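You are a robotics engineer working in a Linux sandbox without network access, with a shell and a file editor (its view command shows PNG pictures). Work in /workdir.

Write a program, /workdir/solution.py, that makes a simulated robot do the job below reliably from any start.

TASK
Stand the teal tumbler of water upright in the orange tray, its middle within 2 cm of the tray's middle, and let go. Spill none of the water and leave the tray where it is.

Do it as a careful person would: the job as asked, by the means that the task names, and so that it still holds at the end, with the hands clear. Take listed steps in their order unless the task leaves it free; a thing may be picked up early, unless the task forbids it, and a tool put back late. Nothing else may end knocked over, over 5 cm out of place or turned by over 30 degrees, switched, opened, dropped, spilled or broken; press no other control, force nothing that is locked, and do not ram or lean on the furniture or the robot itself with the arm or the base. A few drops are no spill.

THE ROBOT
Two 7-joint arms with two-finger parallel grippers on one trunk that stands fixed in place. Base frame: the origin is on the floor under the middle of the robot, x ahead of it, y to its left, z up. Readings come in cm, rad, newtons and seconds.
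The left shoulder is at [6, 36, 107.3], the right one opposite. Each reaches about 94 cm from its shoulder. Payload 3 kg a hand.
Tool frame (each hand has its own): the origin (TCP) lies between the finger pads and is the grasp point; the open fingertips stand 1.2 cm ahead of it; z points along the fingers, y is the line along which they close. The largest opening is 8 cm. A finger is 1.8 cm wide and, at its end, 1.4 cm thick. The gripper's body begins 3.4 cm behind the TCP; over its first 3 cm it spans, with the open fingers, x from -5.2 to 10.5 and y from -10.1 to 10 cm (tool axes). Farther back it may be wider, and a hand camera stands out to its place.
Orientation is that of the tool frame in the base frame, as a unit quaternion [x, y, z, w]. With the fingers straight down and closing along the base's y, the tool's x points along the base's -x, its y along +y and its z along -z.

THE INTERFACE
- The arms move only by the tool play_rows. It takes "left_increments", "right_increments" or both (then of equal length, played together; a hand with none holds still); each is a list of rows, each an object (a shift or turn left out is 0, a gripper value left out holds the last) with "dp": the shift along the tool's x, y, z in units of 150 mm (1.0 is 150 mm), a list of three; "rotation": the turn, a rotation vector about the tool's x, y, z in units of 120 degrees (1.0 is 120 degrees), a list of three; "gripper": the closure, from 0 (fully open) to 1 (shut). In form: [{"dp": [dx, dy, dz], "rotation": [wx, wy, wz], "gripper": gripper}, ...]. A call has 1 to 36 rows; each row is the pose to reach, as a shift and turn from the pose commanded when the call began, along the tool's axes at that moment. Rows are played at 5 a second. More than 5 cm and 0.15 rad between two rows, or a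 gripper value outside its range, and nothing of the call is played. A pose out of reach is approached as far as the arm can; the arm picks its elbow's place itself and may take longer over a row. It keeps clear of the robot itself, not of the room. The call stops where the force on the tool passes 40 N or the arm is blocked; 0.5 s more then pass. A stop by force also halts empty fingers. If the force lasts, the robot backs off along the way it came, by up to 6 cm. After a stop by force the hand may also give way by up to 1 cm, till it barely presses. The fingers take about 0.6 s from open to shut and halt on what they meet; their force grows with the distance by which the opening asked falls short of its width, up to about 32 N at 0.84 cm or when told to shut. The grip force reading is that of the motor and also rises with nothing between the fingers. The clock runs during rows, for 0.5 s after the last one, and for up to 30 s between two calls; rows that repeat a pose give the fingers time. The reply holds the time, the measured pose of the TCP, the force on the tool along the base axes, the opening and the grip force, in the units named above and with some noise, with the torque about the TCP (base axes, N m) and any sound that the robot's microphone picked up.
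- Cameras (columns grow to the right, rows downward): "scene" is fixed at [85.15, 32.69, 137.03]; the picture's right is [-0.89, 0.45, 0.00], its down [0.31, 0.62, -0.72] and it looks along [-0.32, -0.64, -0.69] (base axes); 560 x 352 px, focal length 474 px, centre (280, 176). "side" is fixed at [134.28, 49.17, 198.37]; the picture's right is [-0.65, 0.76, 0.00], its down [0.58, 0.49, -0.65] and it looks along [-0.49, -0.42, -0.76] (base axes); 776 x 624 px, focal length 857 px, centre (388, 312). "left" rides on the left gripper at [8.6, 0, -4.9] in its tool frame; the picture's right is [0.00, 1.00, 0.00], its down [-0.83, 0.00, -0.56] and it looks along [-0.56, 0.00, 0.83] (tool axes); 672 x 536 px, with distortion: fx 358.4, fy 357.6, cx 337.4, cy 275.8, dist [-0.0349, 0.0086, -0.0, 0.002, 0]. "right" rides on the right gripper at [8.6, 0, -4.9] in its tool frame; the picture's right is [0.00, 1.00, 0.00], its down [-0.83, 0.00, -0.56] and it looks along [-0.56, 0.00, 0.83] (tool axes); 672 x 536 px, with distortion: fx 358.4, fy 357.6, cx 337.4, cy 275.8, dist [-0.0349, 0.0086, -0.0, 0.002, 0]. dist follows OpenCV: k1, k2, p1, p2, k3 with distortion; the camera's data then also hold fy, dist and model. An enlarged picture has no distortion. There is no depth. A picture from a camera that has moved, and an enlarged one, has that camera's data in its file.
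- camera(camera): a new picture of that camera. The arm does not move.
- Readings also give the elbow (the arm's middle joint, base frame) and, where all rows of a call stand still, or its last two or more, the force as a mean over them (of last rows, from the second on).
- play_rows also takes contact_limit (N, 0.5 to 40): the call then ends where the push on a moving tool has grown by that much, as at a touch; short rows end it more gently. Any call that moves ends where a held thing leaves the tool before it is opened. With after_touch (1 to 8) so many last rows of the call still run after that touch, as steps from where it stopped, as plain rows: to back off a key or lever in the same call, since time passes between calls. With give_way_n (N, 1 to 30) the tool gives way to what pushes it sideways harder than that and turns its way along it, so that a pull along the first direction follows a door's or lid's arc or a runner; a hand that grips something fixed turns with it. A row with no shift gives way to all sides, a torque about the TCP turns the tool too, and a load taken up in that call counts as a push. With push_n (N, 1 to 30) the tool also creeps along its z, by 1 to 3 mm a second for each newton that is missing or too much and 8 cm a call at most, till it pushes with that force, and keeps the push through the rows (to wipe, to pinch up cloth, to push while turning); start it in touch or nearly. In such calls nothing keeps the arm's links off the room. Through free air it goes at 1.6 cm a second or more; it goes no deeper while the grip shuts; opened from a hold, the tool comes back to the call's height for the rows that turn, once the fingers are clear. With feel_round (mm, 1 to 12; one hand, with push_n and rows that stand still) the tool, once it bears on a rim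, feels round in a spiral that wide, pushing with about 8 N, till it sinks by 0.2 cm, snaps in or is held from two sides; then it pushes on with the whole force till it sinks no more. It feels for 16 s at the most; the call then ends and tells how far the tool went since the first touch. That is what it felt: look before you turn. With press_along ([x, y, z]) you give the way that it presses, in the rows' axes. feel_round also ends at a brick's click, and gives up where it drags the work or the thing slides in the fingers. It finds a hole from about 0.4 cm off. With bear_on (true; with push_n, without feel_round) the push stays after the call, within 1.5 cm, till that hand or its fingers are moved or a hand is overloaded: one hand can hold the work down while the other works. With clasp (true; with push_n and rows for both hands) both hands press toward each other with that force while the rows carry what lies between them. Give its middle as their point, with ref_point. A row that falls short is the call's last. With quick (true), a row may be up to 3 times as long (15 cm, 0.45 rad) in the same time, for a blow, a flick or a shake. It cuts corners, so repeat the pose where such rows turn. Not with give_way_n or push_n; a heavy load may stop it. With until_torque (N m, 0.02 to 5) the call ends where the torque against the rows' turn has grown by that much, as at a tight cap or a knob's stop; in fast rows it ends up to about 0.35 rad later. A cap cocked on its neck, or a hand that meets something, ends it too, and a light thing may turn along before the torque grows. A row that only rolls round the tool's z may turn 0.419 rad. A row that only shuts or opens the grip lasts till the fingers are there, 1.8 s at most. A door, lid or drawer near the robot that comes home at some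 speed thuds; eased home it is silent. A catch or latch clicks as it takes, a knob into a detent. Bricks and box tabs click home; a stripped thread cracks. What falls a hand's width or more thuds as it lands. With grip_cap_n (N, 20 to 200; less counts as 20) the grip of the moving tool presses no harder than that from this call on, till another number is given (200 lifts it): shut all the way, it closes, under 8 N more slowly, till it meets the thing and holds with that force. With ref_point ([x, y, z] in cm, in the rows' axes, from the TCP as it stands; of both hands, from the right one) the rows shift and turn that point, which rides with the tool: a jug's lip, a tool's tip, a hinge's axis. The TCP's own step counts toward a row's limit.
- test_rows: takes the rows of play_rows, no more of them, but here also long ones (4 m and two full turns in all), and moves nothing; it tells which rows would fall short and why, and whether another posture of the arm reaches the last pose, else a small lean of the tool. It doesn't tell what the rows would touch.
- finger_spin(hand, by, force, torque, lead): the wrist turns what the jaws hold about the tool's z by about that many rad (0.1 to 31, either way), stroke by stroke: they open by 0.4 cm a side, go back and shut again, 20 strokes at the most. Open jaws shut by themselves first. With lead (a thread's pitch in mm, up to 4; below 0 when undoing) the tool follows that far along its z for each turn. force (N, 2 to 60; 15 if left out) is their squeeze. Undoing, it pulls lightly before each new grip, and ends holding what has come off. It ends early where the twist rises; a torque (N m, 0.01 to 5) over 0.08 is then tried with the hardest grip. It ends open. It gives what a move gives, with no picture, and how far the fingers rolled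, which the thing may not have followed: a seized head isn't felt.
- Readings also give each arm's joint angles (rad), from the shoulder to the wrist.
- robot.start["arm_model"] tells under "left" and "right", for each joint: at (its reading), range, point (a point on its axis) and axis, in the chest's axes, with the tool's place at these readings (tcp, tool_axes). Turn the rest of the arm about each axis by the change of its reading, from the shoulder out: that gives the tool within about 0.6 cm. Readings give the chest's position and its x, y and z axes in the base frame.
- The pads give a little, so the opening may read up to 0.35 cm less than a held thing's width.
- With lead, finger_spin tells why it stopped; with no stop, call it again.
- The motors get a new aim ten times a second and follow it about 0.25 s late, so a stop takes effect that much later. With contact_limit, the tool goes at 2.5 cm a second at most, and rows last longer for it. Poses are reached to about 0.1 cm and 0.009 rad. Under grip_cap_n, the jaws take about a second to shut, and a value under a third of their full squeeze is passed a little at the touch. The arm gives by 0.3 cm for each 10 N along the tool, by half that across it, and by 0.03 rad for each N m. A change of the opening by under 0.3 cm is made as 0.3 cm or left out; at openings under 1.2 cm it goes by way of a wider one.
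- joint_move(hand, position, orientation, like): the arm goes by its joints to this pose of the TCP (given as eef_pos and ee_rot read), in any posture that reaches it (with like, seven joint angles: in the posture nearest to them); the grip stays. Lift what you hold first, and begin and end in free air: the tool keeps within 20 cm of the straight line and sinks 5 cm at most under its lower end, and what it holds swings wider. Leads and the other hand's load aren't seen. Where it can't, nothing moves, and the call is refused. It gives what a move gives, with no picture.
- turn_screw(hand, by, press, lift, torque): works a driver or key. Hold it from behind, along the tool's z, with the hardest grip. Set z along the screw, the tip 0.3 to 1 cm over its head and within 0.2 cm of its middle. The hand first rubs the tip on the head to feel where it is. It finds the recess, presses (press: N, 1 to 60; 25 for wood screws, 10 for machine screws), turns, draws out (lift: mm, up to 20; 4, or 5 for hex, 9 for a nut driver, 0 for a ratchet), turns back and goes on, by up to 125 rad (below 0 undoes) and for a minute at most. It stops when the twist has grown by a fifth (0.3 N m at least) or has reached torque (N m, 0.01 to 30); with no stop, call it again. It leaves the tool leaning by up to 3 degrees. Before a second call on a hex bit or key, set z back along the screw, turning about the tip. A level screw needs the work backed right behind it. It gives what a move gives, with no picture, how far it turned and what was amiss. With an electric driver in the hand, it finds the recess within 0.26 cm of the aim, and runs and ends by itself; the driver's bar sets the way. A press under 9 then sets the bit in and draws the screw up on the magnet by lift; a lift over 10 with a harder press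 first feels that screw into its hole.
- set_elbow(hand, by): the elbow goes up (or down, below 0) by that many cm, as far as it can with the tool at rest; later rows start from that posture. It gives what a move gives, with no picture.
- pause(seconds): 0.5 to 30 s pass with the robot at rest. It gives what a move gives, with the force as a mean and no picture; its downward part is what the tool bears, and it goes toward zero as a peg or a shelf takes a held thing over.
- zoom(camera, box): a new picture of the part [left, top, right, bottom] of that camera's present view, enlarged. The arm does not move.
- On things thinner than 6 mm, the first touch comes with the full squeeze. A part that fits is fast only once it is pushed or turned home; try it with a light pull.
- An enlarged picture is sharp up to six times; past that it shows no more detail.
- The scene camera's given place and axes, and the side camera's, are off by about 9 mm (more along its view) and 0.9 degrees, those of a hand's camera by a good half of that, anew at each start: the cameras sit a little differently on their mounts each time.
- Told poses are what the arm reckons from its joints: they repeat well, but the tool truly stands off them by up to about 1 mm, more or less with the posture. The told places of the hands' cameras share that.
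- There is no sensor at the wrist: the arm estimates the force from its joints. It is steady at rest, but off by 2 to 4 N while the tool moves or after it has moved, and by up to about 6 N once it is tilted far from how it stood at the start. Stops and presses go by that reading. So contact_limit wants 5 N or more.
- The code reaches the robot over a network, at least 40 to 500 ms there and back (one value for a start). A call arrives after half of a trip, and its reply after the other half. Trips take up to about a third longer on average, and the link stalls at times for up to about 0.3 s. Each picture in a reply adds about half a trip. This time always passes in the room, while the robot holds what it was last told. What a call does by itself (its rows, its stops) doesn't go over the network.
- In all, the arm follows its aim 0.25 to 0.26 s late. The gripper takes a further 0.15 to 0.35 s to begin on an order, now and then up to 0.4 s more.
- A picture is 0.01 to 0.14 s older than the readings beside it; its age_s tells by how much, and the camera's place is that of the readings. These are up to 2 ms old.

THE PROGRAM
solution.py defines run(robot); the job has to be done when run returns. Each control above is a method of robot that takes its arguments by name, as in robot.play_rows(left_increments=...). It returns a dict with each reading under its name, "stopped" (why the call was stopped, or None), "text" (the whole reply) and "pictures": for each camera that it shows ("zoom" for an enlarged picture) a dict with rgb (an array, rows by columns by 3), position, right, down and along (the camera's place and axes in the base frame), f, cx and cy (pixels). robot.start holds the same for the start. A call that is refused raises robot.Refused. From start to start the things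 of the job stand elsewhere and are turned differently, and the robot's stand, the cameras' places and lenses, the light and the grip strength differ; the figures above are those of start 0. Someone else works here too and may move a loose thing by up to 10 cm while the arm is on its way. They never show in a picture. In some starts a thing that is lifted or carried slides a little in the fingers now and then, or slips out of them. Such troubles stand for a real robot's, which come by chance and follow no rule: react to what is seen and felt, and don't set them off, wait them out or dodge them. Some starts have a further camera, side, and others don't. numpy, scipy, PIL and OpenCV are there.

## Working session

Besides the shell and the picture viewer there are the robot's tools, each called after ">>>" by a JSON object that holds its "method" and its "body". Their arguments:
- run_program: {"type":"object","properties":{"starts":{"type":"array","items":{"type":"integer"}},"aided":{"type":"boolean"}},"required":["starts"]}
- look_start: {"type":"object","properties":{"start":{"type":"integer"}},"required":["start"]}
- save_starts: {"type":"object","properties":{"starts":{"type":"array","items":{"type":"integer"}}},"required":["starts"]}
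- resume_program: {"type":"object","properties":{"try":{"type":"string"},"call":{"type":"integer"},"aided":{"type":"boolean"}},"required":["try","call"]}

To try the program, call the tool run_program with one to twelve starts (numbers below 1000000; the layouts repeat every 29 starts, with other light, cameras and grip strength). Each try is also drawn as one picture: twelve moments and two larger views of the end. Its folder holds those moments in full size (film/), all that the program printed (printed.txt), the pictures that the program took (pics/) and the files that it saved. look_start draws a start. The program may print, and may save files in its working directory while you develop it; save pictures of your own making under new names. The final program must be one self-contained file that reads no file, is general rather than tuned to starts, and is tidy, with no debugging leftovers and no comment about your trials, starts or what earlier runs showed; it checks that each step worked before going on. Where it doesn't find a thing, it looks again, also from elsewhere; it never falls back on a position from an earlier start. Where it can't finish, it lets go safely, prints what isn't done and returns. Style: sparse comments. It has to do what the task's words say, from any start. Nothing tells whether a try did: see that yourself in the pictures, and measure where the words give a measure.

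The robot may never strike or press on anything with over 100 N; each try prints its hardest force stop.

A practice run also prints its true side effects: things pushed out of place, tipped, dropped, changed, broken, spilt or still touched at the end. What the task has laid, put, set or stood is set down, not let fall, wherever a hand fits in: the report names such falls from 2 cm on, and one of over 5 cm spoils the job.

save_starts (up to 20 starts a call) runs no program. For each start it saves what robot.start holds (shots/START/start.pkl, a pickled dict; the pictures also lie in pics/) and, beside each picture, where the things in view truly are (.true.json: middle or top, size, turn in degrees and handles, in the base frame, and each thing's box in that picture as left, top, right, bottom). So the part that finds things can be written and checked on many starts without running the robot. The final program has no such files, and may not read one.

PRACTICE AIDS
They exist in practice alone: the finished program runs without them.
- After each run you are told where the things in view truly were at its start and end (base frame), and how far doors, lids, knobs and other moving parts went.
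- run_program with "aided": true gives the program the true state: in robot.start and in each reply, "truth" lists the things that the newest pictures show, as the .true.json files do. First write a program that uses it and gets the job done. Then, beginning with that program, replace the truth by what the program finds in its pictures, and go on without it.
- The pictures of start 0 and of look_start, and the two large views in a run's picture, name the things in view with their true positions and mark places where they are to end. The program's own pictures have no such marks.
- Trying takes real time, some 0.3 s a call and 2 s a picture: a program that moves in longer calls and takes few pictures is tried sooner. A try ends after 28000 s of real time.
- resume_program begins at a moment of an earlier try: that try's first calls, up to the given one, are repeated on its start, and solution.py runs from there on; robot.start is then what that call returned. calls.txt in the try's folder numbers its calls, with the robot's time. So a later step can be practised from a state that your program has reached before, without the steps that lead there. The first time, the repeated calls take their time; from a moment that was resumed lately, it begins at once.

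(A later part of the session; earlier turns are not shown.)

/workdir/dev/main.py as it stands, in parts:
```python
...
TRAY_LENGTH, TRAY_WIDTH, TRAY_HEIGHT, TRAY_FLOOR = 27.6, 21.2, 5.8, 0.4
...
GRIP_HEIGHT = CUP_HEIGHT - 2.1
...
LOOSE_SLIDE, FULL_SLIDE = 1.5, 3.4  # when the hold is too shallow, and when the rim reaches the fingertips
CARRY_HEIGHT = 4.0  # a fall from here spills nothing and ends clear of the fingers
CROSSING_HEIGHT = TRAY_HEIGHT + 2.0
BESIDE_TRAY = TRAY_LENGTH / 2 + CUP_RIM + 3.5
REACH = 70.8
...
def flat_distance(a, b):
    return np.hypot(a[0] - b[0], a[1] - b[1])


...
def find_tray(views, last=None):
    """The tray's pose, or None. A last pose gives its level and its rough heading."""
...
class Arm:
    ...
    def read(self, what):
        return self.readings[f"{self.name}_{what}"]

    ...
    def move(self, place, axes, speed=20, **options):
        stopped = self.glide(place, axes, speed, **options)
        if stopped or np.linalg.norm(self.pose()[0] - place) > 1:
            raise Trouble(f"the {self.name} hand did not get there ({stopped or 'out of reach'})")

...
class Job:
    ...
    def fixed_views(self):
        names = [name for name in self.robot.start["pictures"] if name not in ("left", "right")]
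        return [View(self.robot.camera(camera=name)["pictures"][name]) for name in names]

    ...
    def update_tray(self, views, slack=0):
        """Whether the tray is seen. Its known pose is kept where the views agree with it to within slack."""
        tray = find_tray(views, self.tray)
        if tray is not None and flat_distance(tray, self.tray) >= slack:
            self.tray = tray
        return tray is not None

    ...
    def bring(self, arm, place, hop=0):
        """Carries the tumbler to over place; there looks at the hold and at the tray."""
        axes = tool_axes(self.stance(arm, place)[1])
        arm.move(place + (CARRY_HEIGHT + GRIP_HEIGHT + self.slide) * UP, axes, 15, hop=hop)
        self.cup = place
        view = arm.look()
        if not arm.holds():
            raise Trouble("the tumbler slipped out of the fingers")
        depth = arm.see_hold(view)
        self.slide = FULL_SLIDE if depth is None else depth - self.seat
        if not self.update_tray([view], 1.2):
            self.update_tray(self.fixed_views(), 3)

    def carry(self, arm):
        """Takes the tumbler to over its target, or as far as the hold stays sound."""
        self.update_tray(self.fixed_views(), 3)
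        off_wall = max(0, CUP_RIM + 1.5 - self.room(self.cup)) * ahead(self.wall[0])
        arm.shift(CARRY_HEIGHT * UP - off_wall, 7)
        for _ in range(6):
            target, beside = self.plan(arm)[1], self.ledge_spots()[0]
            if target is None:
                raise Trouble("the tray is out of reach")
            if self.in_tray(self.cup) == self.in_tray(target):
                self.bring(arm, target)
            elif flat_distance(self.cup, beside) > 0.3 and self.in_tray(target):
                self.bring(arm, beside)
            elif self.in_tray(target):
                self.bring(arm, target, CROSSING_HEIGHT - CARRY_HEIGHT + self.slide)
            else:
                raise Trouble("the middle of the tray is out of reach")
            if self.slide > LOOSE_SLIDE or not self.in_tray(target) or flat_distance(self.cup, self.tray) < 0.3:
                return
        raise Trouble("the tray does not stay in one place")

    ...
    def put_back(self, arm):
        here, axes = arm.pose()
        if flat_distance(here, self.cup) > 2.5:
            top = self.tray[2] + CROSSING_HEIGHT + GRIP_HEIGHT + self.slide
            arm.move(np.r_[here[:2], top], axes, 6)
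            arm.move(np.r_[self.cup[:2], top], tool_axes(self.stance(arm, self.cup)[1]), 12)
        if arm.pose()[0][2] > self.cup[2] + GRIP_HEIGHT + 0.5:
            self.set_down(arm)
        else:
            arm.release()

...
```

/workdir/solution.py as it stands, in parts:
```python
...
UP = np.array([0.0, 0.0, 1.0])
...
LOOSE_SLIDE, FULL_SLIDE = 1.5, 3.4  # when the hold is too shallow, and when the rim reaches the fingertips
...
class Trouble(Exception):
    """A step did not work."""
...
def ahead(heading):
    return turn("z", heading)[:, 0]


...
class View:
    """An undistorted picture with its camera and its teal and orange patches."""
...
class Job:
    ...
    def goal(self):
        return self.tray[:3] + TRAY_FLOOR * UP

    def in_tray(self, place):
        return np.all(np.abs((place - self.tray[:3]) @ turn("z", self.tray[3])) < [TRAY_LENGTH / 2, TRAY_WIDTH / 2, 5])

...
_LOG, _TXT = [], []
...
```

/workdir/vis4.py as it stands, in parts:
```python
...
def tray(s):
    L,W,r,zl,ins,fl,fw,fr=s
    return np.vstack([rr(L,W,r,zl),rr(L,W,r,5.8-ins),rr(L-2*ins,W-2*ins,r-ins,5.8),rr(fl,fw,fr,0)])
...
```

```bash
cd /workdir; ls runs | tr '\n' ' '; echo; grep -H -E "slide -?[0-9]" runs/*/trace.txt | grep -E "carry|bring" | awk '{s=$NF; if (s>0.2 || s<-0.2) print}' | cut -c1-150; echo; grep -H "left the tool" runs/*/trace.txt | grep "call" | cut -c1-110; cat dev/inject.py
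```

```text
003_start0 004_start0 004_start11 004_start12 004_start15 004_start2 004_start20 004_start25 004_start9 005_start6 006_start0 006_start12 006_start20 006_start25 006_start4 006_start7 007_start1 007_start10 007_start11 007_start13 007_start14 007_start15 007_start2 007_start3 007_start5 007_start6 007_start8 007_start9 008_start16 008_start17 008_start18 008_start19 008_start21 008_start22 008_start23 008_start24 008_start26 008_start27 008_start28 008_start35 009_start0 009_start11 009_start19 009_start4 010_start0 010_start19 010_start26 011_start19 011_start26 012_start12 012_start28 012_start3 012_start7 013_start101 013_start102 013_start103 013_start104 013_start105 013_start106 013_start107 013_start108 013_start109 013_start110 013_start111 013_start112 014_start11 014_start16 014_start17 014_start19 014_start26 014_start5 015_start102 015_start109 015_start112 015_start19 015_start4 015_start7 
runs/012_start28/trace.txt:[81] carry [64.09 40.17 65.81] slide -0.41

runs/008_start19/trace.txt:   call 33 stopped: stopped in row 7 (right hand): the held thing left the tool; th
runs/008_start26/trace.txt:   call 32 stopped: stopped in row 7 (right hand): the held thing left the tool; th
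runs/009_start0/trace.txt:   call 54 stopped: stopped in row 7 (right hand): the held thing left the tool; the
runs/009_start0/trace.txt:   call 142 stopped: stopped in row 7 (right hand): the held thing left the tool; th
runs/009_start19/trace.txt:   call 105 stopped: stopped in row 9 (right hand): the held thing left the tool; t
runs/009_start19/trace.txt:   call 140 stopped: stopped in row 7 (right hand): the held thing left the tool; t
runs/010_start0/trace.txt:   call 247 stopped: stopped in row 9 (right hand): the held thing left the tool; th
runs/010_start19/trace.txt:   call 30 stopped: stopped in row 9 (right hand): the held thing left the tool; th
runs/010_start26/trace.txt:   call 35 stopped: stopped in row 3 (right hand): the held thing left the tool; th
runs/010_start26/trace.txt:   call 286 stopped: stopped in row 13 (right hand): the held thing left the tool; 
runs/011_start19/trace.txt:   call 86 stopped: stopped in row 11 (right hand): the held thing left the tool; t
runs/011_start19/trace.txt:   call 288 stopped: stopped in row 8 (right hand): the held thing left the tool; t
runs/011_start19/trace.txt:   call 325 stopped: stopped in row 7 (right hand): the held thing left the tool; t
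runs/011_start19/trace.txt:   call 362 stopped: stopped in row 8 (right hand): the held thing left the tool; t
runs/011_start26/trace.txt:   call 191 stopped: stopped in row 9 (right hand): the held thing left the tool; t
runs/012_start7/trace.txt:   call 84 stopped: stopped in row 9 (right hand): the held thing left the tool; the
runs/012_start7/trace.txt:   call 118 stopped: stopped in row 7 (right hand): the held thing left the tool; th
runs/013_start102/trace.txt:   call 31 stopped: stopped in row 7 (left hand): the held thing left the tool; th
runs/013_start109/trace.txt:   call 31 stopped: stopped in row 9 (left hand): the held thing left the tool; th
runs/013_start112/trace.txt:   call 33 stopped: stopped in row 13 (left hand): the held thing left the tool; t
runs/015_start102/trace.txt:   call 40 stopped: stopped in row 11 (left hand): the held thing left the tool; t


# fault injection for practice: which one is chosen by a hash of the start's pose
_KINDS = KINDS
_once = set()
def _first(k):
    if k in _once or k not in _ACTIVE: return False
    _once.add(k); _TXT.append(f'*** inject {k}'); return True
def _along(j): return np.cross(UP, ahead(j.wall[0]))
def _wrap(owner, name, before=None, after=None):
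    f = getattr(owner, name)
    def g(*a, **k):
        if before: before(*a)
        r = f(*a, **k)
        return after(r, *a) if after else r
    setattr(owner, name, g)
def _toward(j): return _along(j) * np.sign((j.tray[:3] - j.cup) @ _along(j))
def _s(r, j, *a):
    if _first('cup_survey'): j.cup = j.cup + 7 * _toward(j) - 7 * ahead(j.wall[0])
    return r
def _i(r, j, a):
    if _first('cup_inspect'): j.cup = j.cup + 4 * _toward(j)
    if _first('tray_inspect'): j.tray[:3] -= 9 * _toward(j)
    return r
_n = [0]
ATTEMPTS = 16
def _c(r, j, a):
    _n[0] += 1
    if 'again' in _ACTIVE and _n[0] < 5: raise Trouble('again')
    if _first('unclear'): j.slide = FULL_SLIDE
    if _first('put_back'): raise Trouble('injected')
    if j.in_tray(r) and _first('misplace'):
        r = r + 6 * _along(j) - 3.5 * ahead(j.wall[0])
        j.hold_over(a, r, a.pose()[1], 6)
    return r
def _k(r, j, a):
    if _first('in_tray'): raise Trouble('injected')
    return r
_wrap(Job, 'survey', after=_s); _wrap(Job, 'inspect', after=_i); _wrap(Job, 'carry', after=_c); _wrap(Job, 'check', after=_k)
_fv = Job.fixed_views
def _fixed(j):
    names = [n for n in j.robot.start['pictures'] if n not in ('left', 'right') and 'no_' + n not in _ACTIVE]
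    return [View(j.robot.camera(camera=n)['pictures'][n]) for n in names]
Job.fixed_views = _fixed
_run2 = run
_ACTIVE = set()
def run(robot):
    _ACTIVE.update(_KINDS)
    for n in ('side', 'scene'):
        if 'no_' + n in _ACTIVE: robot.start['pictures'].pop(n, None)
    _run2(robot)
```

```bash
cd /workdir; cat dev/mk.sh; cat > dev/inject.py <<'E'


# fault injection for practice
_KINDS = KINDS
_once = set()
def _first(k):
    if k in _once or k not in _ACTIVE: return False
    _once.add(k); _TXT.append(f'*** inject {k}'); return True
def _along(j): return np.cross(UP, ahead(j.wall[0]))
def _wrap(owner, name, before=None, after=None):
    f = getattr(owner, name)
    def g(*a, **k):
        if before: before(*a)
        r = f(*a, **k)
        return after(r, *a) if after else r
    setattr(owner, name, g)
def _toward(j): return _along(j) * np.sign((j.tray[:3] - j.cup) @ _along(j))
def _s(r, j, *a):
    if _first('cup_survey'): j.cup = j.cup + 7 * _toward(j) - 7 * ahead(j.wall[0])
    return r
def _i(r, j, a):
    if _first('cup_inspect'): j.cup = j.cup + 4 * _toward(j)
    return r
def _g(r, j, a):
    if _first('tray_away'): j.tray[:3] -= 9 * _toward(j)
    elif _first('tray_near'): j.tray[:3] += 8 * _toward(j)
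    return r
ATTEMPTS = 16
_b0 = Job.bring
def _bring(j, a, place, hop=0):
    before = j.cup
    _b0(j, a, place, hop)
    if not hop and not j.in_tray(j.cup):
        if _first('unclear'): j.slide = FULL_SLIDE
        elif _first('put_back'): raise Trouble('injected')
    if hop and _first('mid_hop'):
        j.cup = before
        raise Trouble('injected')
Job.bring = _bring
def _c(r, j, a):
    if j.in_tray(j.cup) and _first('misplace'):
        _b0(j, a, j.goal() + 6 * _along(j) - 3.5 * ahead(j.wall[0]))
    return r
def _k(r, j, a):
    if _first('in_tray'): raise Trouble('injected')
    return r
_wrap(Job, 'survey', after=_s); _wrap(Job, 'inspect', after=_i); _wrap(Job, 'carry', after=_c); _wrap(Job, 'check', after=_k); _wrap(Job, 'grasp', after=_g)
_fv = Job.fixed_views
def _fixed(j):
    names = [n for n in j.robot.start['pictures'] if n not in ('left', 'right') and 'no_' + n not in _ACTIVE]
    return [View(j.robot.camera(camera=n)['pictures'][n]) for n in names]
Job.fixed_views = _fixed
_run2 = run
_ACTIVE = set()
def run(robot):
    _ACTIVE.update(_KINDS)
    for n in ('side', 'scene'):
        if 'no_' + n in _ACTIVE: robot.start['pictures'].pop(n, None)
    _run2(robot)
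E
dev/mk.sh tray_away,unclear,mid_hop,misplace,no_side; tail -5 solution.py; grep -n "^KINDS" solution.py
```

```text
#!/bin/bash
cd /workdir
if [ -z "$1" ]; then cat dev/main.py dev/hooks.py > solution.py
else cat dev/main.py dev/hooks.py > solution.py; sed "s/= KINDS/= '$1'.split(',')/" dev/inject.py >> solution.py; fi
python -c "import solution"
def run(robot):
    _ACTIVE.update(_KINDS)
    for n in ('side', 'scene'):
        if 'no_' + n in _ACTIVE: robot.start['pictures'].pop(n, None)
    _run2(robot)
```

>>> {"method": "run_program", "body": {"starts": [3,12]}}

```text
start 3: the program ran to its end; ended at 281 s after 193 calls; force stops 0; side effects: none; picture: runs/016_start3/film.png
truly, at the start (base frame, cm): teal tumbler middle [77.8, -7.4, 70.1], turned -17.0 degrees; tray top [73.9, 30.3, 65.5], turned -91.0 degrees; flush knob middle [81.5, 7.2, 104.4], slid to -0.0 (shut 0.0, open 0.8); orange tray middle [73.9, 30.3, 68.0], turned -91.0 degrees
truly, at the end (base frame, cm): teal tumbler middle [74.3, 30.5, 70.5], turned -11.0 degrees; tray top [74.0, 30.2, 65.5], turned -91.0 degrees; orange tray middle [74.0, 30.2, 68.0], turned -91.0 degrees; flush knob middle [81.5, 7.2, 104.4], slid to -0.0 (shut 0.0, open 0.8); hand spray lever middle [67.9, 38.8, 47.3], turned to -0.0 degrees (shut 0.0, open 8.0); angle valve knob middle [63.9, 33.2, 45.9], turned to 0.0 degrees (shut 0.0, open 90.0); chrome hand spray middle [65.1, 38.8, 45.1], turned -90.0 degrees
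truly, parts that move: flush knob slides from 0 (shut) to 8 (open) mm: -0 at the start, -0 to -0 on the way, -0 at the end; angle valve knob turns from 0 (shut) to 90 (open) degrees: 0 at the start, 0 to 0 on the way, 0 at the end; hand spray lever turns from 0 (shut) to 8 (open) degrees: -0 at the start, -0 to -0 on the way, -0 at the end; toilet seat turns from 0 (shut) to 96 (open) degrees: -0 at the start, -0 to -0 on the way, -0 at the end; toilet lid turns from 0 (shut) to 98 (open) degrees: -0 at the start, -0 to -0 on the way, -0 at the end
Setback: injected
Done: the tumbler stands in the middle of the tray.

start 12: the program ran to its end; ended at 395 s after 285 calls; force stops 0; side effects: none; picture: runs/016_start12/film.png
truly, at the start (base frame, cm): teal tumbler middle [81.1, -14.7, 70.1], turned -69.0 degrees; tray top [72.2, 12.0, 65.5], turned 93.0 degrees; orange tray middle [72.2, 12.0, 68.0], turned 93.0 degrees; flush knob middle [81.5, 7.2, 104.4], slid to -0.0 (shut 0.0, open 0.8)
truly, at the end (base frame, cm): teal tumbler middle [72.2, 12.2, 70.5], turned -77.0 degrees; tray top [72.2, 12.0, 65.5], turned 93.0 degrees; orange tray middle [72.2, 12.0, 68.0], turned 93.0 degrees; flush knob middle [81.5, 7.2, 104.4], slid to -0.0 (shut 0.0, open 0.8)
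truly, parts that move: flush knob slides from 0 (shut) to 8 (open) mm: -0 at the start, -0 to -0 on the way, -0 at the end; toilet seat turns from 0 (shut) to 96 (open) degrees: -0 at the start, -0 to -0 on the way, -0 at the end; angle valve knob turns from 0 (shut) to 90 (open) degrees: 0 at the start, 0 to 0 on the way, 0 at the end; hand spray lever turns from 0 (shut) to 8 (open) degrees: -0 at the start, -0 to -0 on the way, -0 at the end; toilet lid turns from 0 (shut) to 98 (open) degrees: -0 at the start, -0 to -0 on the way, -0 at the end
Setback: injected
Setback: the right hand did not get there (stopped in row 6 (right hand): the held thing left the tool; the commanded pose is now the measured one)
Done: the tumbler stands in the middle of the tray.
```

```bash
cd /workdir; for s in 3 12; do echo == $s; grep -v -E "measure_cup|hold \[|plan " runs/016_start$s/trace.txt | cut -c1-170; done
```

```text
== 3
[0] find_tray 3 [73.21 30.43 65.94 90.79]
[0] survey cup [76.84 -7.75 66.06] tray [73.21 30.43 65.94 90.79] wall [ 0.6  83.93]
[17] find_tray 1 [74.05 30.14 64.98 89.6 ] dev 0.88
[17] inspect left cup [77.85 -7.53 64.96] room 7.1 tray [74.05 30.14 64.98 89.6 ] wall [ 0.1  84.95] mount [-0.01 -0.05  1.22  0.3  -0.41 -0.23]
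[32] see_hold 7.666168123603669 w 7.16 F 18.6 at [77.86 -7.45 72.79]
[32] grasp [77.85 -7.42 64.96]
*** inject tray_away
[33] find_tray 1 [73.56 32.93 64.98 89.53] dev 11.79
[37] see_hold 7.6814886906750255 w 7.16 F 18.3 at [76.99 11.99 76.88]
[37] find_tray 1 [73.91 30.48 64.98 89.92] dev 2.47
[37] bring [76.93 11.95 64.98] slide 0.02
*** inject unclear
[37] carry None slide 3.40
   call 39 stopped: stopped in row 29 (left hand): the force on the tool changed by as much as was asked; the 
[39] touch_down height over level -0.07
[41] set_down [76.93 11.95 64.98] slide 3.40
[57] find_tray 1 [74.1  30.19 64.92 89.64] dev 0.35
[57] inspect left cup [77.05 11.9  64.89] room 8.2 tray [74.1  30.19 64.92 89.64] wall [-0.4  85.19] mount [-0.16 -0.1   1.38  0.43 -0.75 -0.3 ]
[72] see_hold 7.814894919104337 w 7.16 F 18.6 at [77.06 11.89 72.82]
[72] grasp [77.05 11.87 64.89]
[73] find_tray 1 [73.6  33.2  64.92 89.85] dev 3.05
[77] see_hold 7.8177512894874885 w 7.16 F 19.2 at [77.28 12.2  76.83]
[77] find_tray 1 [73.98 30.22 64.92 90.11] dev 3.00
[77] bring [77.28 12.19 64.92] slide 0.00
[80] see_hold 7.818433216560242 w 7.16 F 19.0 at [77.22  9.25 76.84]
[80] find_tray 1 [74.4  30.58 64.92 88.31] dev 0.55
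[80] bring [77.25  9.21 64.92] slide 0.00
[83] see_hold 7.794836085342334 w 7.16 F 18.8 at [74.   30.22 77.1 ]
[83] find_tray 1 [74.06 30.05 64.95 89.64] dev 0.18
[83] bring [73.98 30.22 65.32] slide -0.02
*** inject mid_hop
[83] carry TROUBLE injected
   call 88 stopped: stopped in row 17 (left hand): the force on the tool changed by as much as was asked; the 
[88] touch_down height over level 0.01
[90] set_down [77.25  9.21 64.92] slide -0.02
[91] recover [68.82  9.2  79.95]
[96] find_tray 3 [73.94 30.33 64.84 92.9 ]
[96] survey cup [77.68  9.11 64.92] tray [73.94 30.33 64.84 92.9 ] wall [-0.4  85.19]
[112] find_tray 1 [74.06 30.2  65.01 89.31] dev 0.18
[112] inspect left cup [77.13  9.14 64.98] room 7.9 tray [74.06 30.2  65.01 89.31] wall [-0.4  84.99] mount [-0.24  0.02  1.24  0.24 -0.91 -0.5 ]
[127] see_hold 7.744848671032417 w 7.18 F 18.3 at [77.11  9.08 72.87]
[127] grasp [77.13  9.09 64.98]
[128] find_tray 1 [73.59 33.19 65.01 89.64] dev 3.03
[132] see_hold 7.695162314133477 w 7.18 F 18.8 at [77.05 12.19 76.88]
[132] find_tray 1 [74.1  30.18 65.01 90.01] dev 3.05
[132] bring [77.08 12.18 65.01] slide -0.05
[135] see_hold 7.718966427044489 w 7.18 F 18.5 at [77.07  9.21 76.82]
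[135] find_tray 1 [74.55 30.7  65.01 87.49] dev 0.69
[135] bring [77.06  9.18 65.01] slide -0.03
[138] see_hold 7.737048828280584 w 7.18 F 18.3 at [74.03 30.14 77.27]
[138] find_tray 1 [73.97 30.12 65.05 89.07] dev 0.14
[138] bring [74.1  30.18 65.41] slide -0.01
[138] carry None slide -0.01
*** inject misplace
[141] see_hold 7.753533008446315 w 7.18 F 18.8 at [70.64 36.19 77.24]
[141] find_tray 1 [73.99 30.26 65.   88.32] dev 0.14
[141] bring [70.64 36.2  65.41] slide 0.01
   call 143 stopped: stopped in row 19 (left hand): the force on the tool changed by as much as was asked; the 
[143] touch_down height over level -0.06
[145] set_down [70.64 36.2  65.41] slide 0.01
[148] find_tray 1 [74.2  30.13 65.02 89.43] dev 0.11
[148] check False [70.82 36.2  65.56] off 6.95
[163] find_tray 1 [73.93 30.12 65.39 89.53] dev 0.26
[163] inspect left cup [70.64 36.18 65.79] room 14.0 tray [73.93 30.12 65.39 89.53] wall [-0.4  84.42] mount [-0.15  0.37  0.94 -0.32 -0.7  -0.36]
[178] see_hold 8.074222416452491 w 7.22 F 18.6 at [70.72 36.19 73.71]
[178] grasp [70.64 36.21 65.79]
[179] find_tray 1 [73.23 33.12 65.39 89.12] dev 3.08
[183] see_hold 7.776900851628727 w 7.22 F 18.9 at [73.23 33.11 77.69]
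[183] find_tray 1 [74.34 30.53 65.41 86.16] dev 2.82
[183] bring [73.23 33.12 65.79] slide -0.30
[186] see_hold 7.676262128025304 w 7.22 F 18.7 at [74.34 30.55 77.42]
[186] find_tray 1 [73.74 30.04 65.45 89.62] dev 0.77
[186] bring [74.34 30.53 65.81] slide -0.40
[186] carry None slide -0.40
   call 188 stopped: stopped in row 14 (left hand): the force on the tool changed by as much as was asked; the 
[188] touch_down height over level 0.00
[190] set_down [74.34 30.53 65.81] slide -0.40
[193] find_tray 1 [74.01 30.13 65.42 89.63] dev 0.52
[193] check True [74.2  30.33 66.  ] off 0.28
clock 280.9
== 12
[0] find_tray 3 [72.81 12.1  64.79 92.87]
[0] survey cup [ 81.83 -14.95  64.55] tray [72.81 12.1  64.79 92.87] wall [ 0.95 85.95]
[18] find_tray 1 [72.14 11.97 65.06 92.9 ] dev 0.68
[18] inspect right cup [ 81.07 -14.66  65.04] room 3.8 tray [72.14 11.97 65.06 92.9 ] wall [-0.55 84.98] mount [ 0.7  -0.21  0.35 -0.17  0.16 -0.14]
[33] see_hold 7.982681157828263 w 7.18 F 19.6 at [ 81.12 -14.61  72.97]
[33] grasp [ 81.07 -14.61  65.04]
*** inject tray_away
[34] find_tray 1 [73.24 11.74 65.06 91.52] dev 8.85
[38] see_hold 7.989466630904806 w 7.18 F 19.6 at [76.87 -9.25 76.97]
[38] find_tray 1 [71.63 11.74 65.06 94.88] dev 1.61
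[38] bring [76.89 -9.28 65.06] slide 0.01
*** inject unclear
[38] carry None slide 3.40
   call 40 stopped: stopped in row 10 (right hand): the force on the tool changed by as much as was asked; the
   call 41 stopped: stopped in row 26 (right hand): the force on the tool changed by as much as was asked; the
[41] touch_down height over level 0.04
[43] set_down [76.89 -9.28 65.06] slide 3.40
[59] find_tray 1 [72.21 11.97 65.07 92.6 ] dev 0.62
[59] inspect right cup [76.91 -9.36 65.04] room 8.2 tray [72.21 11.97 65.07 92.6 ] wall [-0.55 85.19] mount [ 0.69 -0.07  0.1  -0.34  0.12 -0.34]
[74] see_hold 7.733103991549893 w 7.16 F 20.2 at [76.82 -9.3  72.91]
[74] grasp [76.91 -9.29 65.04]
[75] find_tray 1 [73.23 11.74 65.07 91.6 ] dev 1.05
[79] see_hold 7.7034170751585345 w 7.16 F 19.8 at [72.24 11.99 77.41]
[79] find_tray 1 [72.03 12.11 65.14 92.49] dev 0.22
[79] bring [72.21 11.97 65.47] slide -0.03
*** inject mid_hop
[79] carry TROUBLE injected
   call 84 stopped: stopped in row 19 (right hand): the force on the tool changed by as much as was asked; the
[84] touch_down height over level -0.02
[86] set_down [76.91 -9.29 65.04] slide -0.03
[87] recover [68.4  -9.22 80.02]
[92] find_tray 3 [72.9  12.14 64.78 92.24]
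[92] survey cup [77.36 -9.36 64.99] tray [72.9  12.14 64.78 92.24] wall [-0.55 85.19]
[108] find_tray 1 [72.11 12.03 65.16 92.61] dev 0.80
[108] inspect right cup [76.97 -9.29 65.12] room 7.9 tray [72.11 12.03 65.16 92.61] wall [-0.55 84.94] mount [ 0.77  0.06  0.03 -0.51  0.21 -0.38]
[123] see_hold 7.69066310968975 w 7.18 F 20.3 at [76.96 -9.2  73.  ]
[123] grasp [76.97 -9.2  65.12]
[124] find_tray 1 [73.22 11.81 65.16 91.38] dev 1.13
   call 126 stopped: stopped in row 6 (right hand): the held thing left the tool; the commanded pose is now the
[126] bring TROUBLE the right hand did not get there (stopped in row 6 (right hand): the held thing left the tool; the commanded pose is now the measured one)
[126] carry TROUBLE the right hand did not get there (stopped in row 6 (right hand): the held thing left the tool; the commanded pose is now the measured one)
[128] recover [76.49 -7.12 80.85]
[133] find_tray 3 [72.86 12.4  64.82 92.75]
[133] survey cup [77.26 -5.96 65.19] tray [72.86 12.4  64.82 92.75] wall [-0.55 84.94]
[151] find_tray 1 [72.24 12.05 65.02 92.96] dev 0.71
[151] inspect left cup [77.31 -6.11 65.  ] room 7.6 tray [72.24 12.05 65.02 92.96] wall [ 0.45 84.83] mount [-0.28 -0.05 -0.76  0.09 -0.06 -0.03]
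[169] find_tray 1 [72.13 12.05 65.14 92.64] dev 0.11
[169] inspect right cup [77.17 -6.01 65.13] room 7.7 tray [72.13 12.05 65.14 92.64] wall [-0.05 84.92] mount [ 0.76  0.15  0.06 -0.74  0.22 -0.46]
[184] see_hold 7.6473559681051215 w 7.08 F 20.3 at [77.21 -6.03 73.01]
[184] grasp [77.17 -5.95 65.13]
[185] find_tray 1 [73.18 11.84 65.15 91.71] dev 1.07
[189] see_hold 10.62607820888992 w 7.2 F 20.0 at [76.89 -8.94 77.05]
[189] find_tray 1 [72.3  12.13 65.15 93.68] dev 0.19
[189] bring [76.91 -8.94 65.14] slide 2.98
[189] carry None slide 2.98
   call 191 stopped: stopped in row 12 (right hand): the force on the tool changed by as much as was asked; the
   call 192 stopped: stopped in row 8 (right hand): the force on the tool changed by as much as was asked; the 
[192] touch_down height over level 2.93
[194] set_down [76.91 -8.94 65.14] slide 2.98
[210] find_tray 1 [72.09 12.   65.   92.67] dev 0.06
[210] inspect right cup [77.17 -8.9  64.98] room 7.9 tray [72.09 12.   65.   92.67] wall [-0.05 85.03] mount [ 0.68 -0.02  0.13 -0.6   0.02 -0.3 ]
[225] see_hold 7.727687991910108 w 7.0 F 19.4 at [77.15 -8.92 72.91]
[225] grasp [77.17 -8.88 64.98]
[226] find_tray 1 [73.23 11.71 65.   91.61] dev 1.17
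[230] see_hold 7.711395967141783 w 7.0 F 19.6 at [72.07 11.98 77.25]
[230] find_tray 1 [71.95 12.16 65.07 92.19] dev 0.22
[230] bring [72.09 12.   65.4 ] slide -0.02
[230] carry None slide -0.02
*** inject misplace
[233] see_hold 7.66609174427164 w 7.0 F 20.1 at [68.54 17.95 77.27]
[233] find_tray 1 [72.53 12.22 64.99 91.6 ] dev 0.49
[233] bring [68.6 18.  65.4] slide -0.06
   call 235 stopped: stopped in row 18 (right hand): the force on the tool changed by as much as was asked; the
[235] touch_down height over level -0.00
[237] set_down [68.6 18.  65.4] slide -0.06
[240] find_tray 1 [72.36 11.93 65.01 92.44] dev 0.27
[240] check False [68.7  18.03 65.54] off 7.10
[258] find_tray 1 [72.18 12.21 64.95 92.75] dev 0.33
[258] inspect left cup [68.86 18.15 65.34] room 15.9 tray [72.18 12.21 64.95 92.75] wall [-0.55 84.56] mount [-0.19  0.1  -0.75 -0.42 -0.17 -0.03]
[273] see_hold 8.018636312346839 w 7.0 F 19.6 at [68.84 18.05 73.22]
[273] grasp [68.86 18.09 65.34]
[274] find_tray 1 [73.43 11.67 64.95 91.51] dev 1.36
[278] see_hold 7.673227146119019 w 7.0 F 19.9 at [72.17 12.15 77.26]
[278] find_tray 1 [72.04 12.12 65.02 92.39] dev 0.17
[278] bring [72.18 12.21 65.35] slide -0.35
[278] carry None slide -0.35
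   call 280 stopped: stopped in row 15 (left hand): the force on the tool changed by as much as was asked; the 
[280] touch_down height over level -0.04
[282] set_down [72.18 12.21 65.35] slide -0.35
[285] find_tray 1 [72.19 12.22 64.96 92.79] dev 0.01
[285] check True [72.12 12.29 65.34] off 0.09
clock 394.6
```

View /workdir/runs/016_start12/film.png

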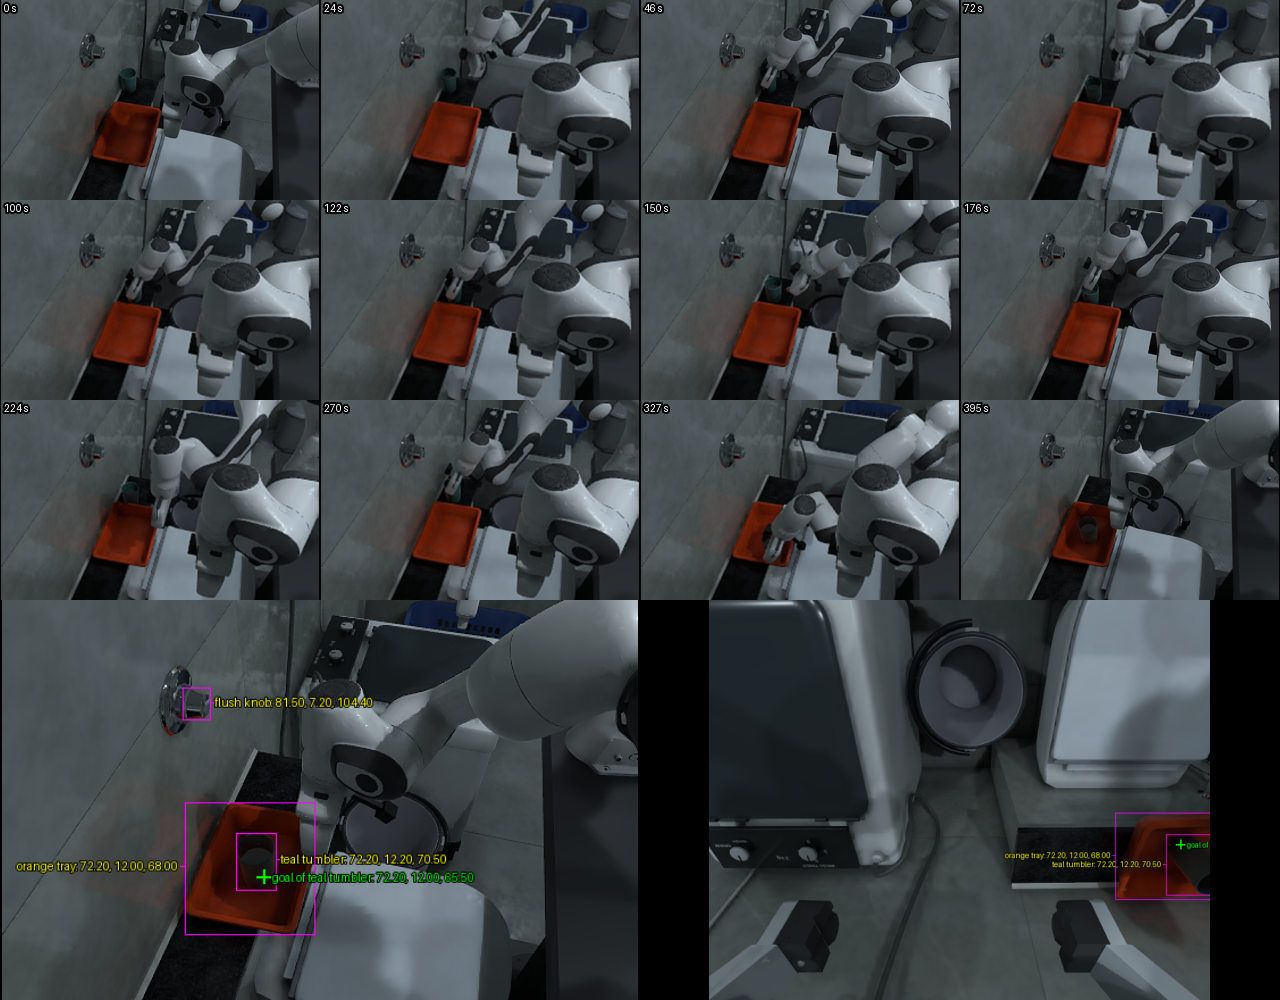

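```bash
cd /workdir; cp dev/main.py dev/main_v5.py; python - <<'E'
s=open('dev/main.py').read()
def rep(a,b):
    global s
    assert s.count(a)==1,(a,s.count(a))
    s=s.replace(a,b)
rep('''CARRY_HEIGHT = 4.0  # a fall from here spills nothing and ends clear of the fingers
CROSSING_HEIGHT = TRAY_HEIGHT + 2.0
''','''CARRY_HEIGHT = 4.0  # low, so that a dropped tumbler has not far to fall
CROSSING_HEIGHT = TRAY_HEIGHT + FULL_SLIDE + 0.5
''')
rep('''        arm.move(place + (CARRY_HEIGHT + GRIP_HEIGHT + self.slide) * UP, axes, 15, hop=hop)
''','''        arm.move(place + (CARRY_HEIGHT + GRIP_HEIGHT) * UP, axes, 15, hop=hop)
''')
rep('''        if not self.update_tray([view], 1.2):
''','''        if not self.update_tray([view], 0.7 if self.in_tray(place) else 1.5):
''')
rep('''        self.update_tray(self.fixed_views(), 3)
        off_wall =''','''        # The fixed cameras are coarse, so they only serve to warn of a tray that has come nearer.
        tray = None if self.in_tray(self.cup) else find_tray(self.fixed_views(), self.tray)
        if tray is not None and flat_distance(tray, self.cup) < flat_distance(self.tray, self.cup) - 1.5:
            self.tray = tray
        off_wall =''')
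rep('''CROSSING_HEIGHT - CARRY_HEIGHT + self.slide)''','''CROSSING_HEIGHT - CARRY_HEIGHT)''')
rep('''top = self.tray[2] + CROSSING_HEIGHT + GRIP_HEIGHT + self.slide''','''top = self.tray[2] + CROSSING_HEIGHT + GRIP_HEIGHT''')
open('dev/main.py','w').write(s)
E
sed -n 555,625p dev/main.py
```

```text
    def bring(self, arm, place, hop=0):
        """Carries the tumbler to over place; there looks at the hold and at the tray."""
        axes = tool_axes(self.stance(arm, place)[1])
        arm.move(place + (CARRY_HEIGHT + GRIP_HEIGHT) * UP, axes, 15, hop=hop)
        self.cup = place
        view = arm.look()
        if not arm.holds():
            raise Trouble("the tumbler slipped out of the fingers")
        depth = arm.see_hold(view)
        self.slide = FULL_SLIDE if depth is None else depth - self.seat
        if not self.update_tray([view], 0.7 if self.in_tray(place) else 1.5):
            self.update_tray(self.fixed_views(), 3)

    def carry(self, arm):
        """Takes the tumbler to over its target, or as far as the hold stays sound."""
        # The fixed cameras are coarse, so they only serve to warn of a tray that has come nearer.
        tray = None if self.in_tray(self.cup) else find_tray(self.fixed_views(), self.tray)
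        if tray is not None and flat_distance(tray, self.cup) < flat_distance(self.tray, self.cup) - 1.5:
            self.tray = tray
        off_wall = max(0, CUP_RIM + 1.5 - self.room(self.cup)) * ahead(self.wall[0])
        arm.shift(CARRY_HEIGHT * UP - off_wall, 7)
        for _ in range(6):
            target, beside = self.plan(arm)[1], self.ledge_spots()[0]
            if target is None:
                raise Trouble("the tray is out of reach")
            if self.in_tray(self.cup) == self.in_tray(target):
                self.bring(arm, target)
            elif flat_distance(self.cup, beside) > 0.3 and self.in_tray(target):
                self.bring(arm, beside)
            elif self.in_tray(target):
                self.bring(arm, target, CROSSING_HEIGHT - CARRY_HEIGHT)
            else:
                raise Trouble("the middle of the tray is out of reach")
            if self.slide > LOOSE_SLIDE or not self.in_tray(target) or flat_distance(self.cup, self.tray) < 0.3:
                return
        raise Trouble("the tray does not stay in one place")

    def set_down(self, arm):
        standing = self.cup + GRIP_HEIGHT * UP
        stopped = arm.glide(standing + (self.slide + 1.2) * UP, arm.pose()[1], 6, contact_limit=12)
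        if stopped and arm.pose()[0][2] > standing[2] + FULL_SLIDE + 1:
            raise Trouble(f"the tumbler did not get down ({stopped})")
        arm.touch_down(self.cup[2])
        if not arm.holds():
            raise Trouble("the tumbler slipped out of the fingers")
        arm.release()

    def check(self, arm):
        """Whether the tumbler is seen upright in the middle of the tray."""
        view = self.look_from(arm, self.cup, 14, 12, 0)
        seen = measure_cup(view, self.cup)
        if seen is None or not self.update_tray([view]):
            return False
        self.cup = seen
        return flat_distance(self.cup, self.tray) < TOLERANCE

    def put_back(self, arm):
        here, axes = arm.pose()
        if flat_distance(here, self.cup) > 2.5:
            top = self.tray[2] + CROSSING_HEIGHT + GRIP_HEIGHT
            arm.move(np.r_[here[:2], top], axes, 6)
            arm.move(np.r_[self.cup[:2], top], tool_axes(self.stance(arm, self.cup)[1]), 12)
        if arm.pose()[0][2] > self.cup[2] + GRIP_HEIGHT + 0.5:
            self.set_down(arm)
        else:
            arm.release()

    def recover(self, arm):
        """Sets a held tumbler down, if possible at its last halt; leaves the hand open and clear."""
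        arm.settle()
        try:
```

```bash
cd /workdir; grep -h -m1 -H "survey" runs/00[678]*/trace.txt | sed -E 's/runs.//; s/.trace.txt:.0. survey//' | cut -c1-130; dev/mk.sh tray_near,put_back,misplace,no_scene
```

```text
006_start0 cup [ 65.9  -31.26  64.36] tray [81.11 -9.43 64.75 44.71] wall [-45.47  75.5 ]
006_start12 cup [ 81.71 -14.88  64.63] tray [72.54 11.87 64.86 93.33] wall [ 0.88 85.82]
006_start20 cup [ 60.55 -29.93  65.54] tray [80.71 -7.74 65.54 46.79] wall [-44.93  74.8 ]
006_start25 cup [76.05 -2.44 65.26] tray [69.   35.5  65.36 89.41] wall [-1.16 79.41]
006_start4 cup [ 74.98 -13.08  65.66] tray [67.96 30.09 65.88 88.84] wall [-1.21 78.45]
006_start7 cup [ 57.11 -32.78  64.72] tray [83.34 -6.07 64.59 52.78] wall [-45.46  75.28]
007_start1 cup [ 63.57 -28.8   65.38] tray [80.81 -9.62 65.42 44.49] wall [-44.9   74.58]
007_start10 cup [81.81  5.78 64.95] tray [74.61 30.12 64.73 88.75] wall [ 0.93 85.19]
007_start11 cup [ 70.66 -13.33  66.63] tray [66.3  33.49 66.02 90.88] wall [ 0.37 80.22]
007_start13 cup [75.01  4.34 65.15] tray [69.07 34.9  64.85 89.26] wall [ 1.24 79.76]
007_start14 cup [ 59.43 -28.36  65.49] tray [80.9  -9.38 66.23 44.48] wall [-45.05  74.79]
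007_start15 cup [76.06 11.49 65.41] tray [68.41 35.22 65.86 88.85] wall [-0.09 79.81]
007_start2 cup [74.93 12.95 65.19] tray [68.58 34.74 65.33 89.22] wall [ 0.38 79.21]
007_start3 cup [76.5  -7.83 66.18] tray [72.87 30.07 66.   90.93] wall [ 0.47 83.21]
007_start5 cup [ 66.24 -14.73  65.62] tray [68.77 29.51 65.45 89.03] wall [ 0.25 78.54]
007_start6 cup [64.45  2.43 65.05] tray [64.37 40.31 64.95 89.31] wall [ 0.35 74.72]
007_start8 cup [76.74 -2.17 65.56] tray [74.45 30.53 65.4  87.55] wall [-1.37 84.85]
007_start9 cup [ 74.6  -12.35  65.24] tray [73.74 35.2  65.02 89.48] wall [-1.24 84.71]
008_start16 cup [70.41 -4.46 65.38] tray [66.97 33.25 65.13 95.82] wall [-0.16 78.32]
008_start17 cup [ 57.71 -32.51  65.17] tray [81.15 -9.36 65.61 44.64] wall [-44.78  76.25]
008_start18 cup [72.66  2.75 65.15] tray [69.01 29.98 65.1  89.49] wall [-0.99 80.23]
008_start19 cup [ 53.59 -36.99  65.08] tray [ 80.28 -10.36  65.34  46.3 ] wall [-45.48  74.38]
008_start21 cup [77.71 -8.76 64.75] tray [74.45 31.61 64.44 90.08] wall [-1.46 86.12]
008_start22 cup [73.44  2.93 65.33] tray [69.28 40.36 65.16 88.73] wall [ 0.87 79.69]
008_start23 cup [ 66.09 -26.99  64.23] tray [ 81.09 -10.04  64.29  44.1 ] wall [-44.12  75.61]
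008_start24 cup [77.34  2.49 65.41] tray [73.56 35.43 64.99 88.54] wall [ 0.11 84.62]
008_start26 cup [ 56.64 -32.05  65.18] tray [80.54 -9.38 65.25 44.92] wall [-44.8   74.31]
008_start27 cup [73.34 -8.72 65.26] tray [68.68 34.84 64.99 89.16] wall [ 0.42 80.24]
008_start28 cup [68.16 -1.64 65.84] tray [63.2  39.88 65.65 88.58] wall [ 0.23 73.61]
008_start35 cup [64.77  2.43 64.23] tray [64.22 40.41 64.47 89.07] wall [ 0.37 76.68]
```

>>> {"method": "run_program", "body": {"starts": [19,11,2]}}

```text
start 19: the program ran to its end; ended at 158 s after 115 calls; force stops 0; side effects: none; picture: runs/017_start19/film.png
truly, at the start (base frame, cm): teal tumbler middle [54.2, -36.8, 70.1], turned 76.0 degrees; tray top [80.8, -9.7, 65.5], turned -136.0 degrees; flush knob middle [69.8, -31.3, 104.4], slid to -0.0 (shut 0.0, open 0.8); orange tray middle [80.8, -9.7, 68.0], turned -136.0 degrees
truly, at the end (base frame, cm): teal tumbler middle [83.4, -3.0, 70.5], turned 122.0 degrees; tray top [80.8, -9.7, 65.5], turned -136.0 degrees; orange tray middle [80.8, -9.7, 68.0], turned -136.0 degrees; flush knob middle [69.8, -31.3, 104.4], slid to -0.0 (shut 0.0, open 0.8)
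truly, parts that move: flush knob slides from 0 (shut) to 8 (open) mm: -0 at the start, -0 to -0 on the way, -0 at the end; angle valve knob turns from 0 (shut) to 90 (open) degrees: 0 at the start, 0 to 0 on the way, 0 at the end; hand spray lever turns from 0 (shut) to 8 (open) degrees: -0 at the start, -0 to -0 on the way, -0 at the end; toilet seat turns from 0 (shut) to 96 (open) degrees: -0 at the start, -0 to -0 on the way, -0 at the end; toilet lid turns from 0 (shut) to 98 (open) degrees: -0 at the start, -0 to -0 on the way, -0 at the end
Setback: injected
Setback: the tumbler is not where it was seen
Not done: the tumbler is not known to stand in the middle of the tray; the right hand did not get there (out of reach)

start 11: the program ran to its end; ended at 262 s after 150 calls; force stops 0; side effects: none; picture: runs/017_start11/film.png
truly, at the start (base frame, cm): teal tumbler middle [70.6, -12.6, 70.1], turned -37.0 degrees; tray top [66.7, 33.2, 65.5], turned 91.0 degrees; washer lid middle [42.2, -68.0, 62.4], turned to -0.0 degrees (shut 0.0, open 104.0); orange tray middle [66.7, 33.2, 68.0], turned 91.0 degrees; flush knob middle [76.5, 12.2, 104.4], slid to -0.0 (shut 0.0, open 0.8); wash timer middle [70.1, -64.2, 64.1], turned to 0.0 degrees (shut 0.0, open 270.0); drain dial middle [70.1, -80.0, 64.1], turned to 0.0 degrees (shut 0.0, open 60.0); washer inlet knob middle [73.2, -43.5, 100.0], turned to 0.0 degrees (shut 0.0, open 90.0); inlet hose middle [73.7, -41.5, 60.9]
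truly, at the end (base frame, cm): teal tumbler middle [66.1, 37.1, 70.5], turned -36.0 degrees; tray top [66.1, 37.0, 65.5], turned 96.0 degrees; orange tray middle [66.1, 37.0, 68.0], turned 96.0 degrees; washer inlet knob middle [73.2, -43.5, 100.0], turned to 0.0 degrees (shut 0.0, open 90.0); flush knob middle [76.5, 12.2, 104.4], slid to -0.0 (shut 0.0, open 0.8); angle valve knob middle [58.9, 38.2, 45.9], turned to 0.0 degrees (shut 0.0, open 90.0); hand spray lever middle [62.9, 43.8, 47.3], turned to -0.0 degrees (shut 0.0, open 8.0); chrome hand spray middle [60.1, 43.8, 45.1], turned -90.0 degrees
truly, parts that move: washer lid turns from 0 (shut) to 104 (open) degrees: -0 at the start, -0 to -0 on the way, -0 at the end; flush knob slides from 0 (shut) to 8 (open) mm: -0 at the start, -0 to -0 on the way, -0 at the end; wash timer turns from 0 (shut) to 270 (open) degrees: 0 at the start, 0 to 0 on the way, 0 at the end; drain dial turns from 0 (shut) to 60 (open) degrees: 0 at the start, 0 to 0 on the way, 0 at the end; washer inlet knob turns from 0 (shut) to 90 (open) degrees: 0 at the start, 0 to 0 on the way, 0 at the end; angle valve knob turns from 0 (shut) to 90 (open) degrees: 0 at the start, 0 to 0 on the way, 0 at the end; hand spray lever turns from 0 (shut) to 8 (open) degrees: -0 at the start, -0 to -0 on the way, -0 at the end; toilet lid turns from 0 (shut) to 98 (open) degrees: -0 at the start, -0 to -0 on the way, -0 at the end
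Setback: injected
Done: the tumbler stands in the middle of the tray.

start 2: the program ran to its end; ended at 229 s after 179 calls; force stops 0; side effects: none; picture: runs/017_start2/film.png
truly, at the start (base frame, cm): teal tumbler middle [75.5, 13.4, 70.1], turned 84.0 degrees; tray top [68.9, 35.3, 65.5], turned -91.0 degrees; flush knob middle [76.5, 12.2, 104.4], slid to -0.0 (shut 0.0, open 0.8); orange tray middle [68.9, 35.3, 68.0], turned -91.0 degrees; tap lever middle [70.0, 80.0, 110.1], turned to 0.0 degrees (shut 0.0, open 90.0)
truly, at the end (base frame, cm): teal tumbler middle [68.9, 35.4, 70.5], turned 78.0 degrees; tray top [68.9, 35.3, 65.5], turned -91.0 degrees; orange tray middle [68.9, 35.3, 68.0], turned -91.0 degrees; flush knob middle [76.5, 12.2, 104.4], slid to -0.0 (shut 0.0, open 0.8); hand spray lever middle [62.9, 43.8, 47.3], turned to -0.0 degrees (shut 0.0, open 8.0); angle valve knob middle [58.9, 38.2, 45.9], turned to 0.0 degrees (shut 0.0, open 90.0); chrome hand spray middle [60.1, 43.8, 45.1], turned -90.0 degrees
truly, parts that move: flush knob slides from 0 (shut) to 8 (open) mm: -0 at the start, -0 to -0 on the way, -0 at the end; tap lever turns from 0 (shut) to 90 (open) degrees: 0 at the start, 0 to 0 on the way, 0 at the end; angle valve knob turns from 0 (shut) to 90 (open) degrees: 0 at the start, 0 to 0 on the way, 0 at the end; hand spray lever turns from 0 (shut) to 8 (open) degrees: -0 at the start, -0 to -0 on the way, -0 at the end; toilet seat turns from 0 (shut) to 96 (open) degrees: -0 at the start, -0 to -0 on the way, -0 at the end; toilet lid turns from 0 (shut) to 98 (open) degrees: -0 at the start, -0 to -0 on the way, -0 at the end
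Setback: injected
Setback: the left hand did not get there (stopped in row 5 (left hand): the held thing left the tool; the commanded pose is now the measured one)
Done: the tumbler stands in the middle of the tray.
```

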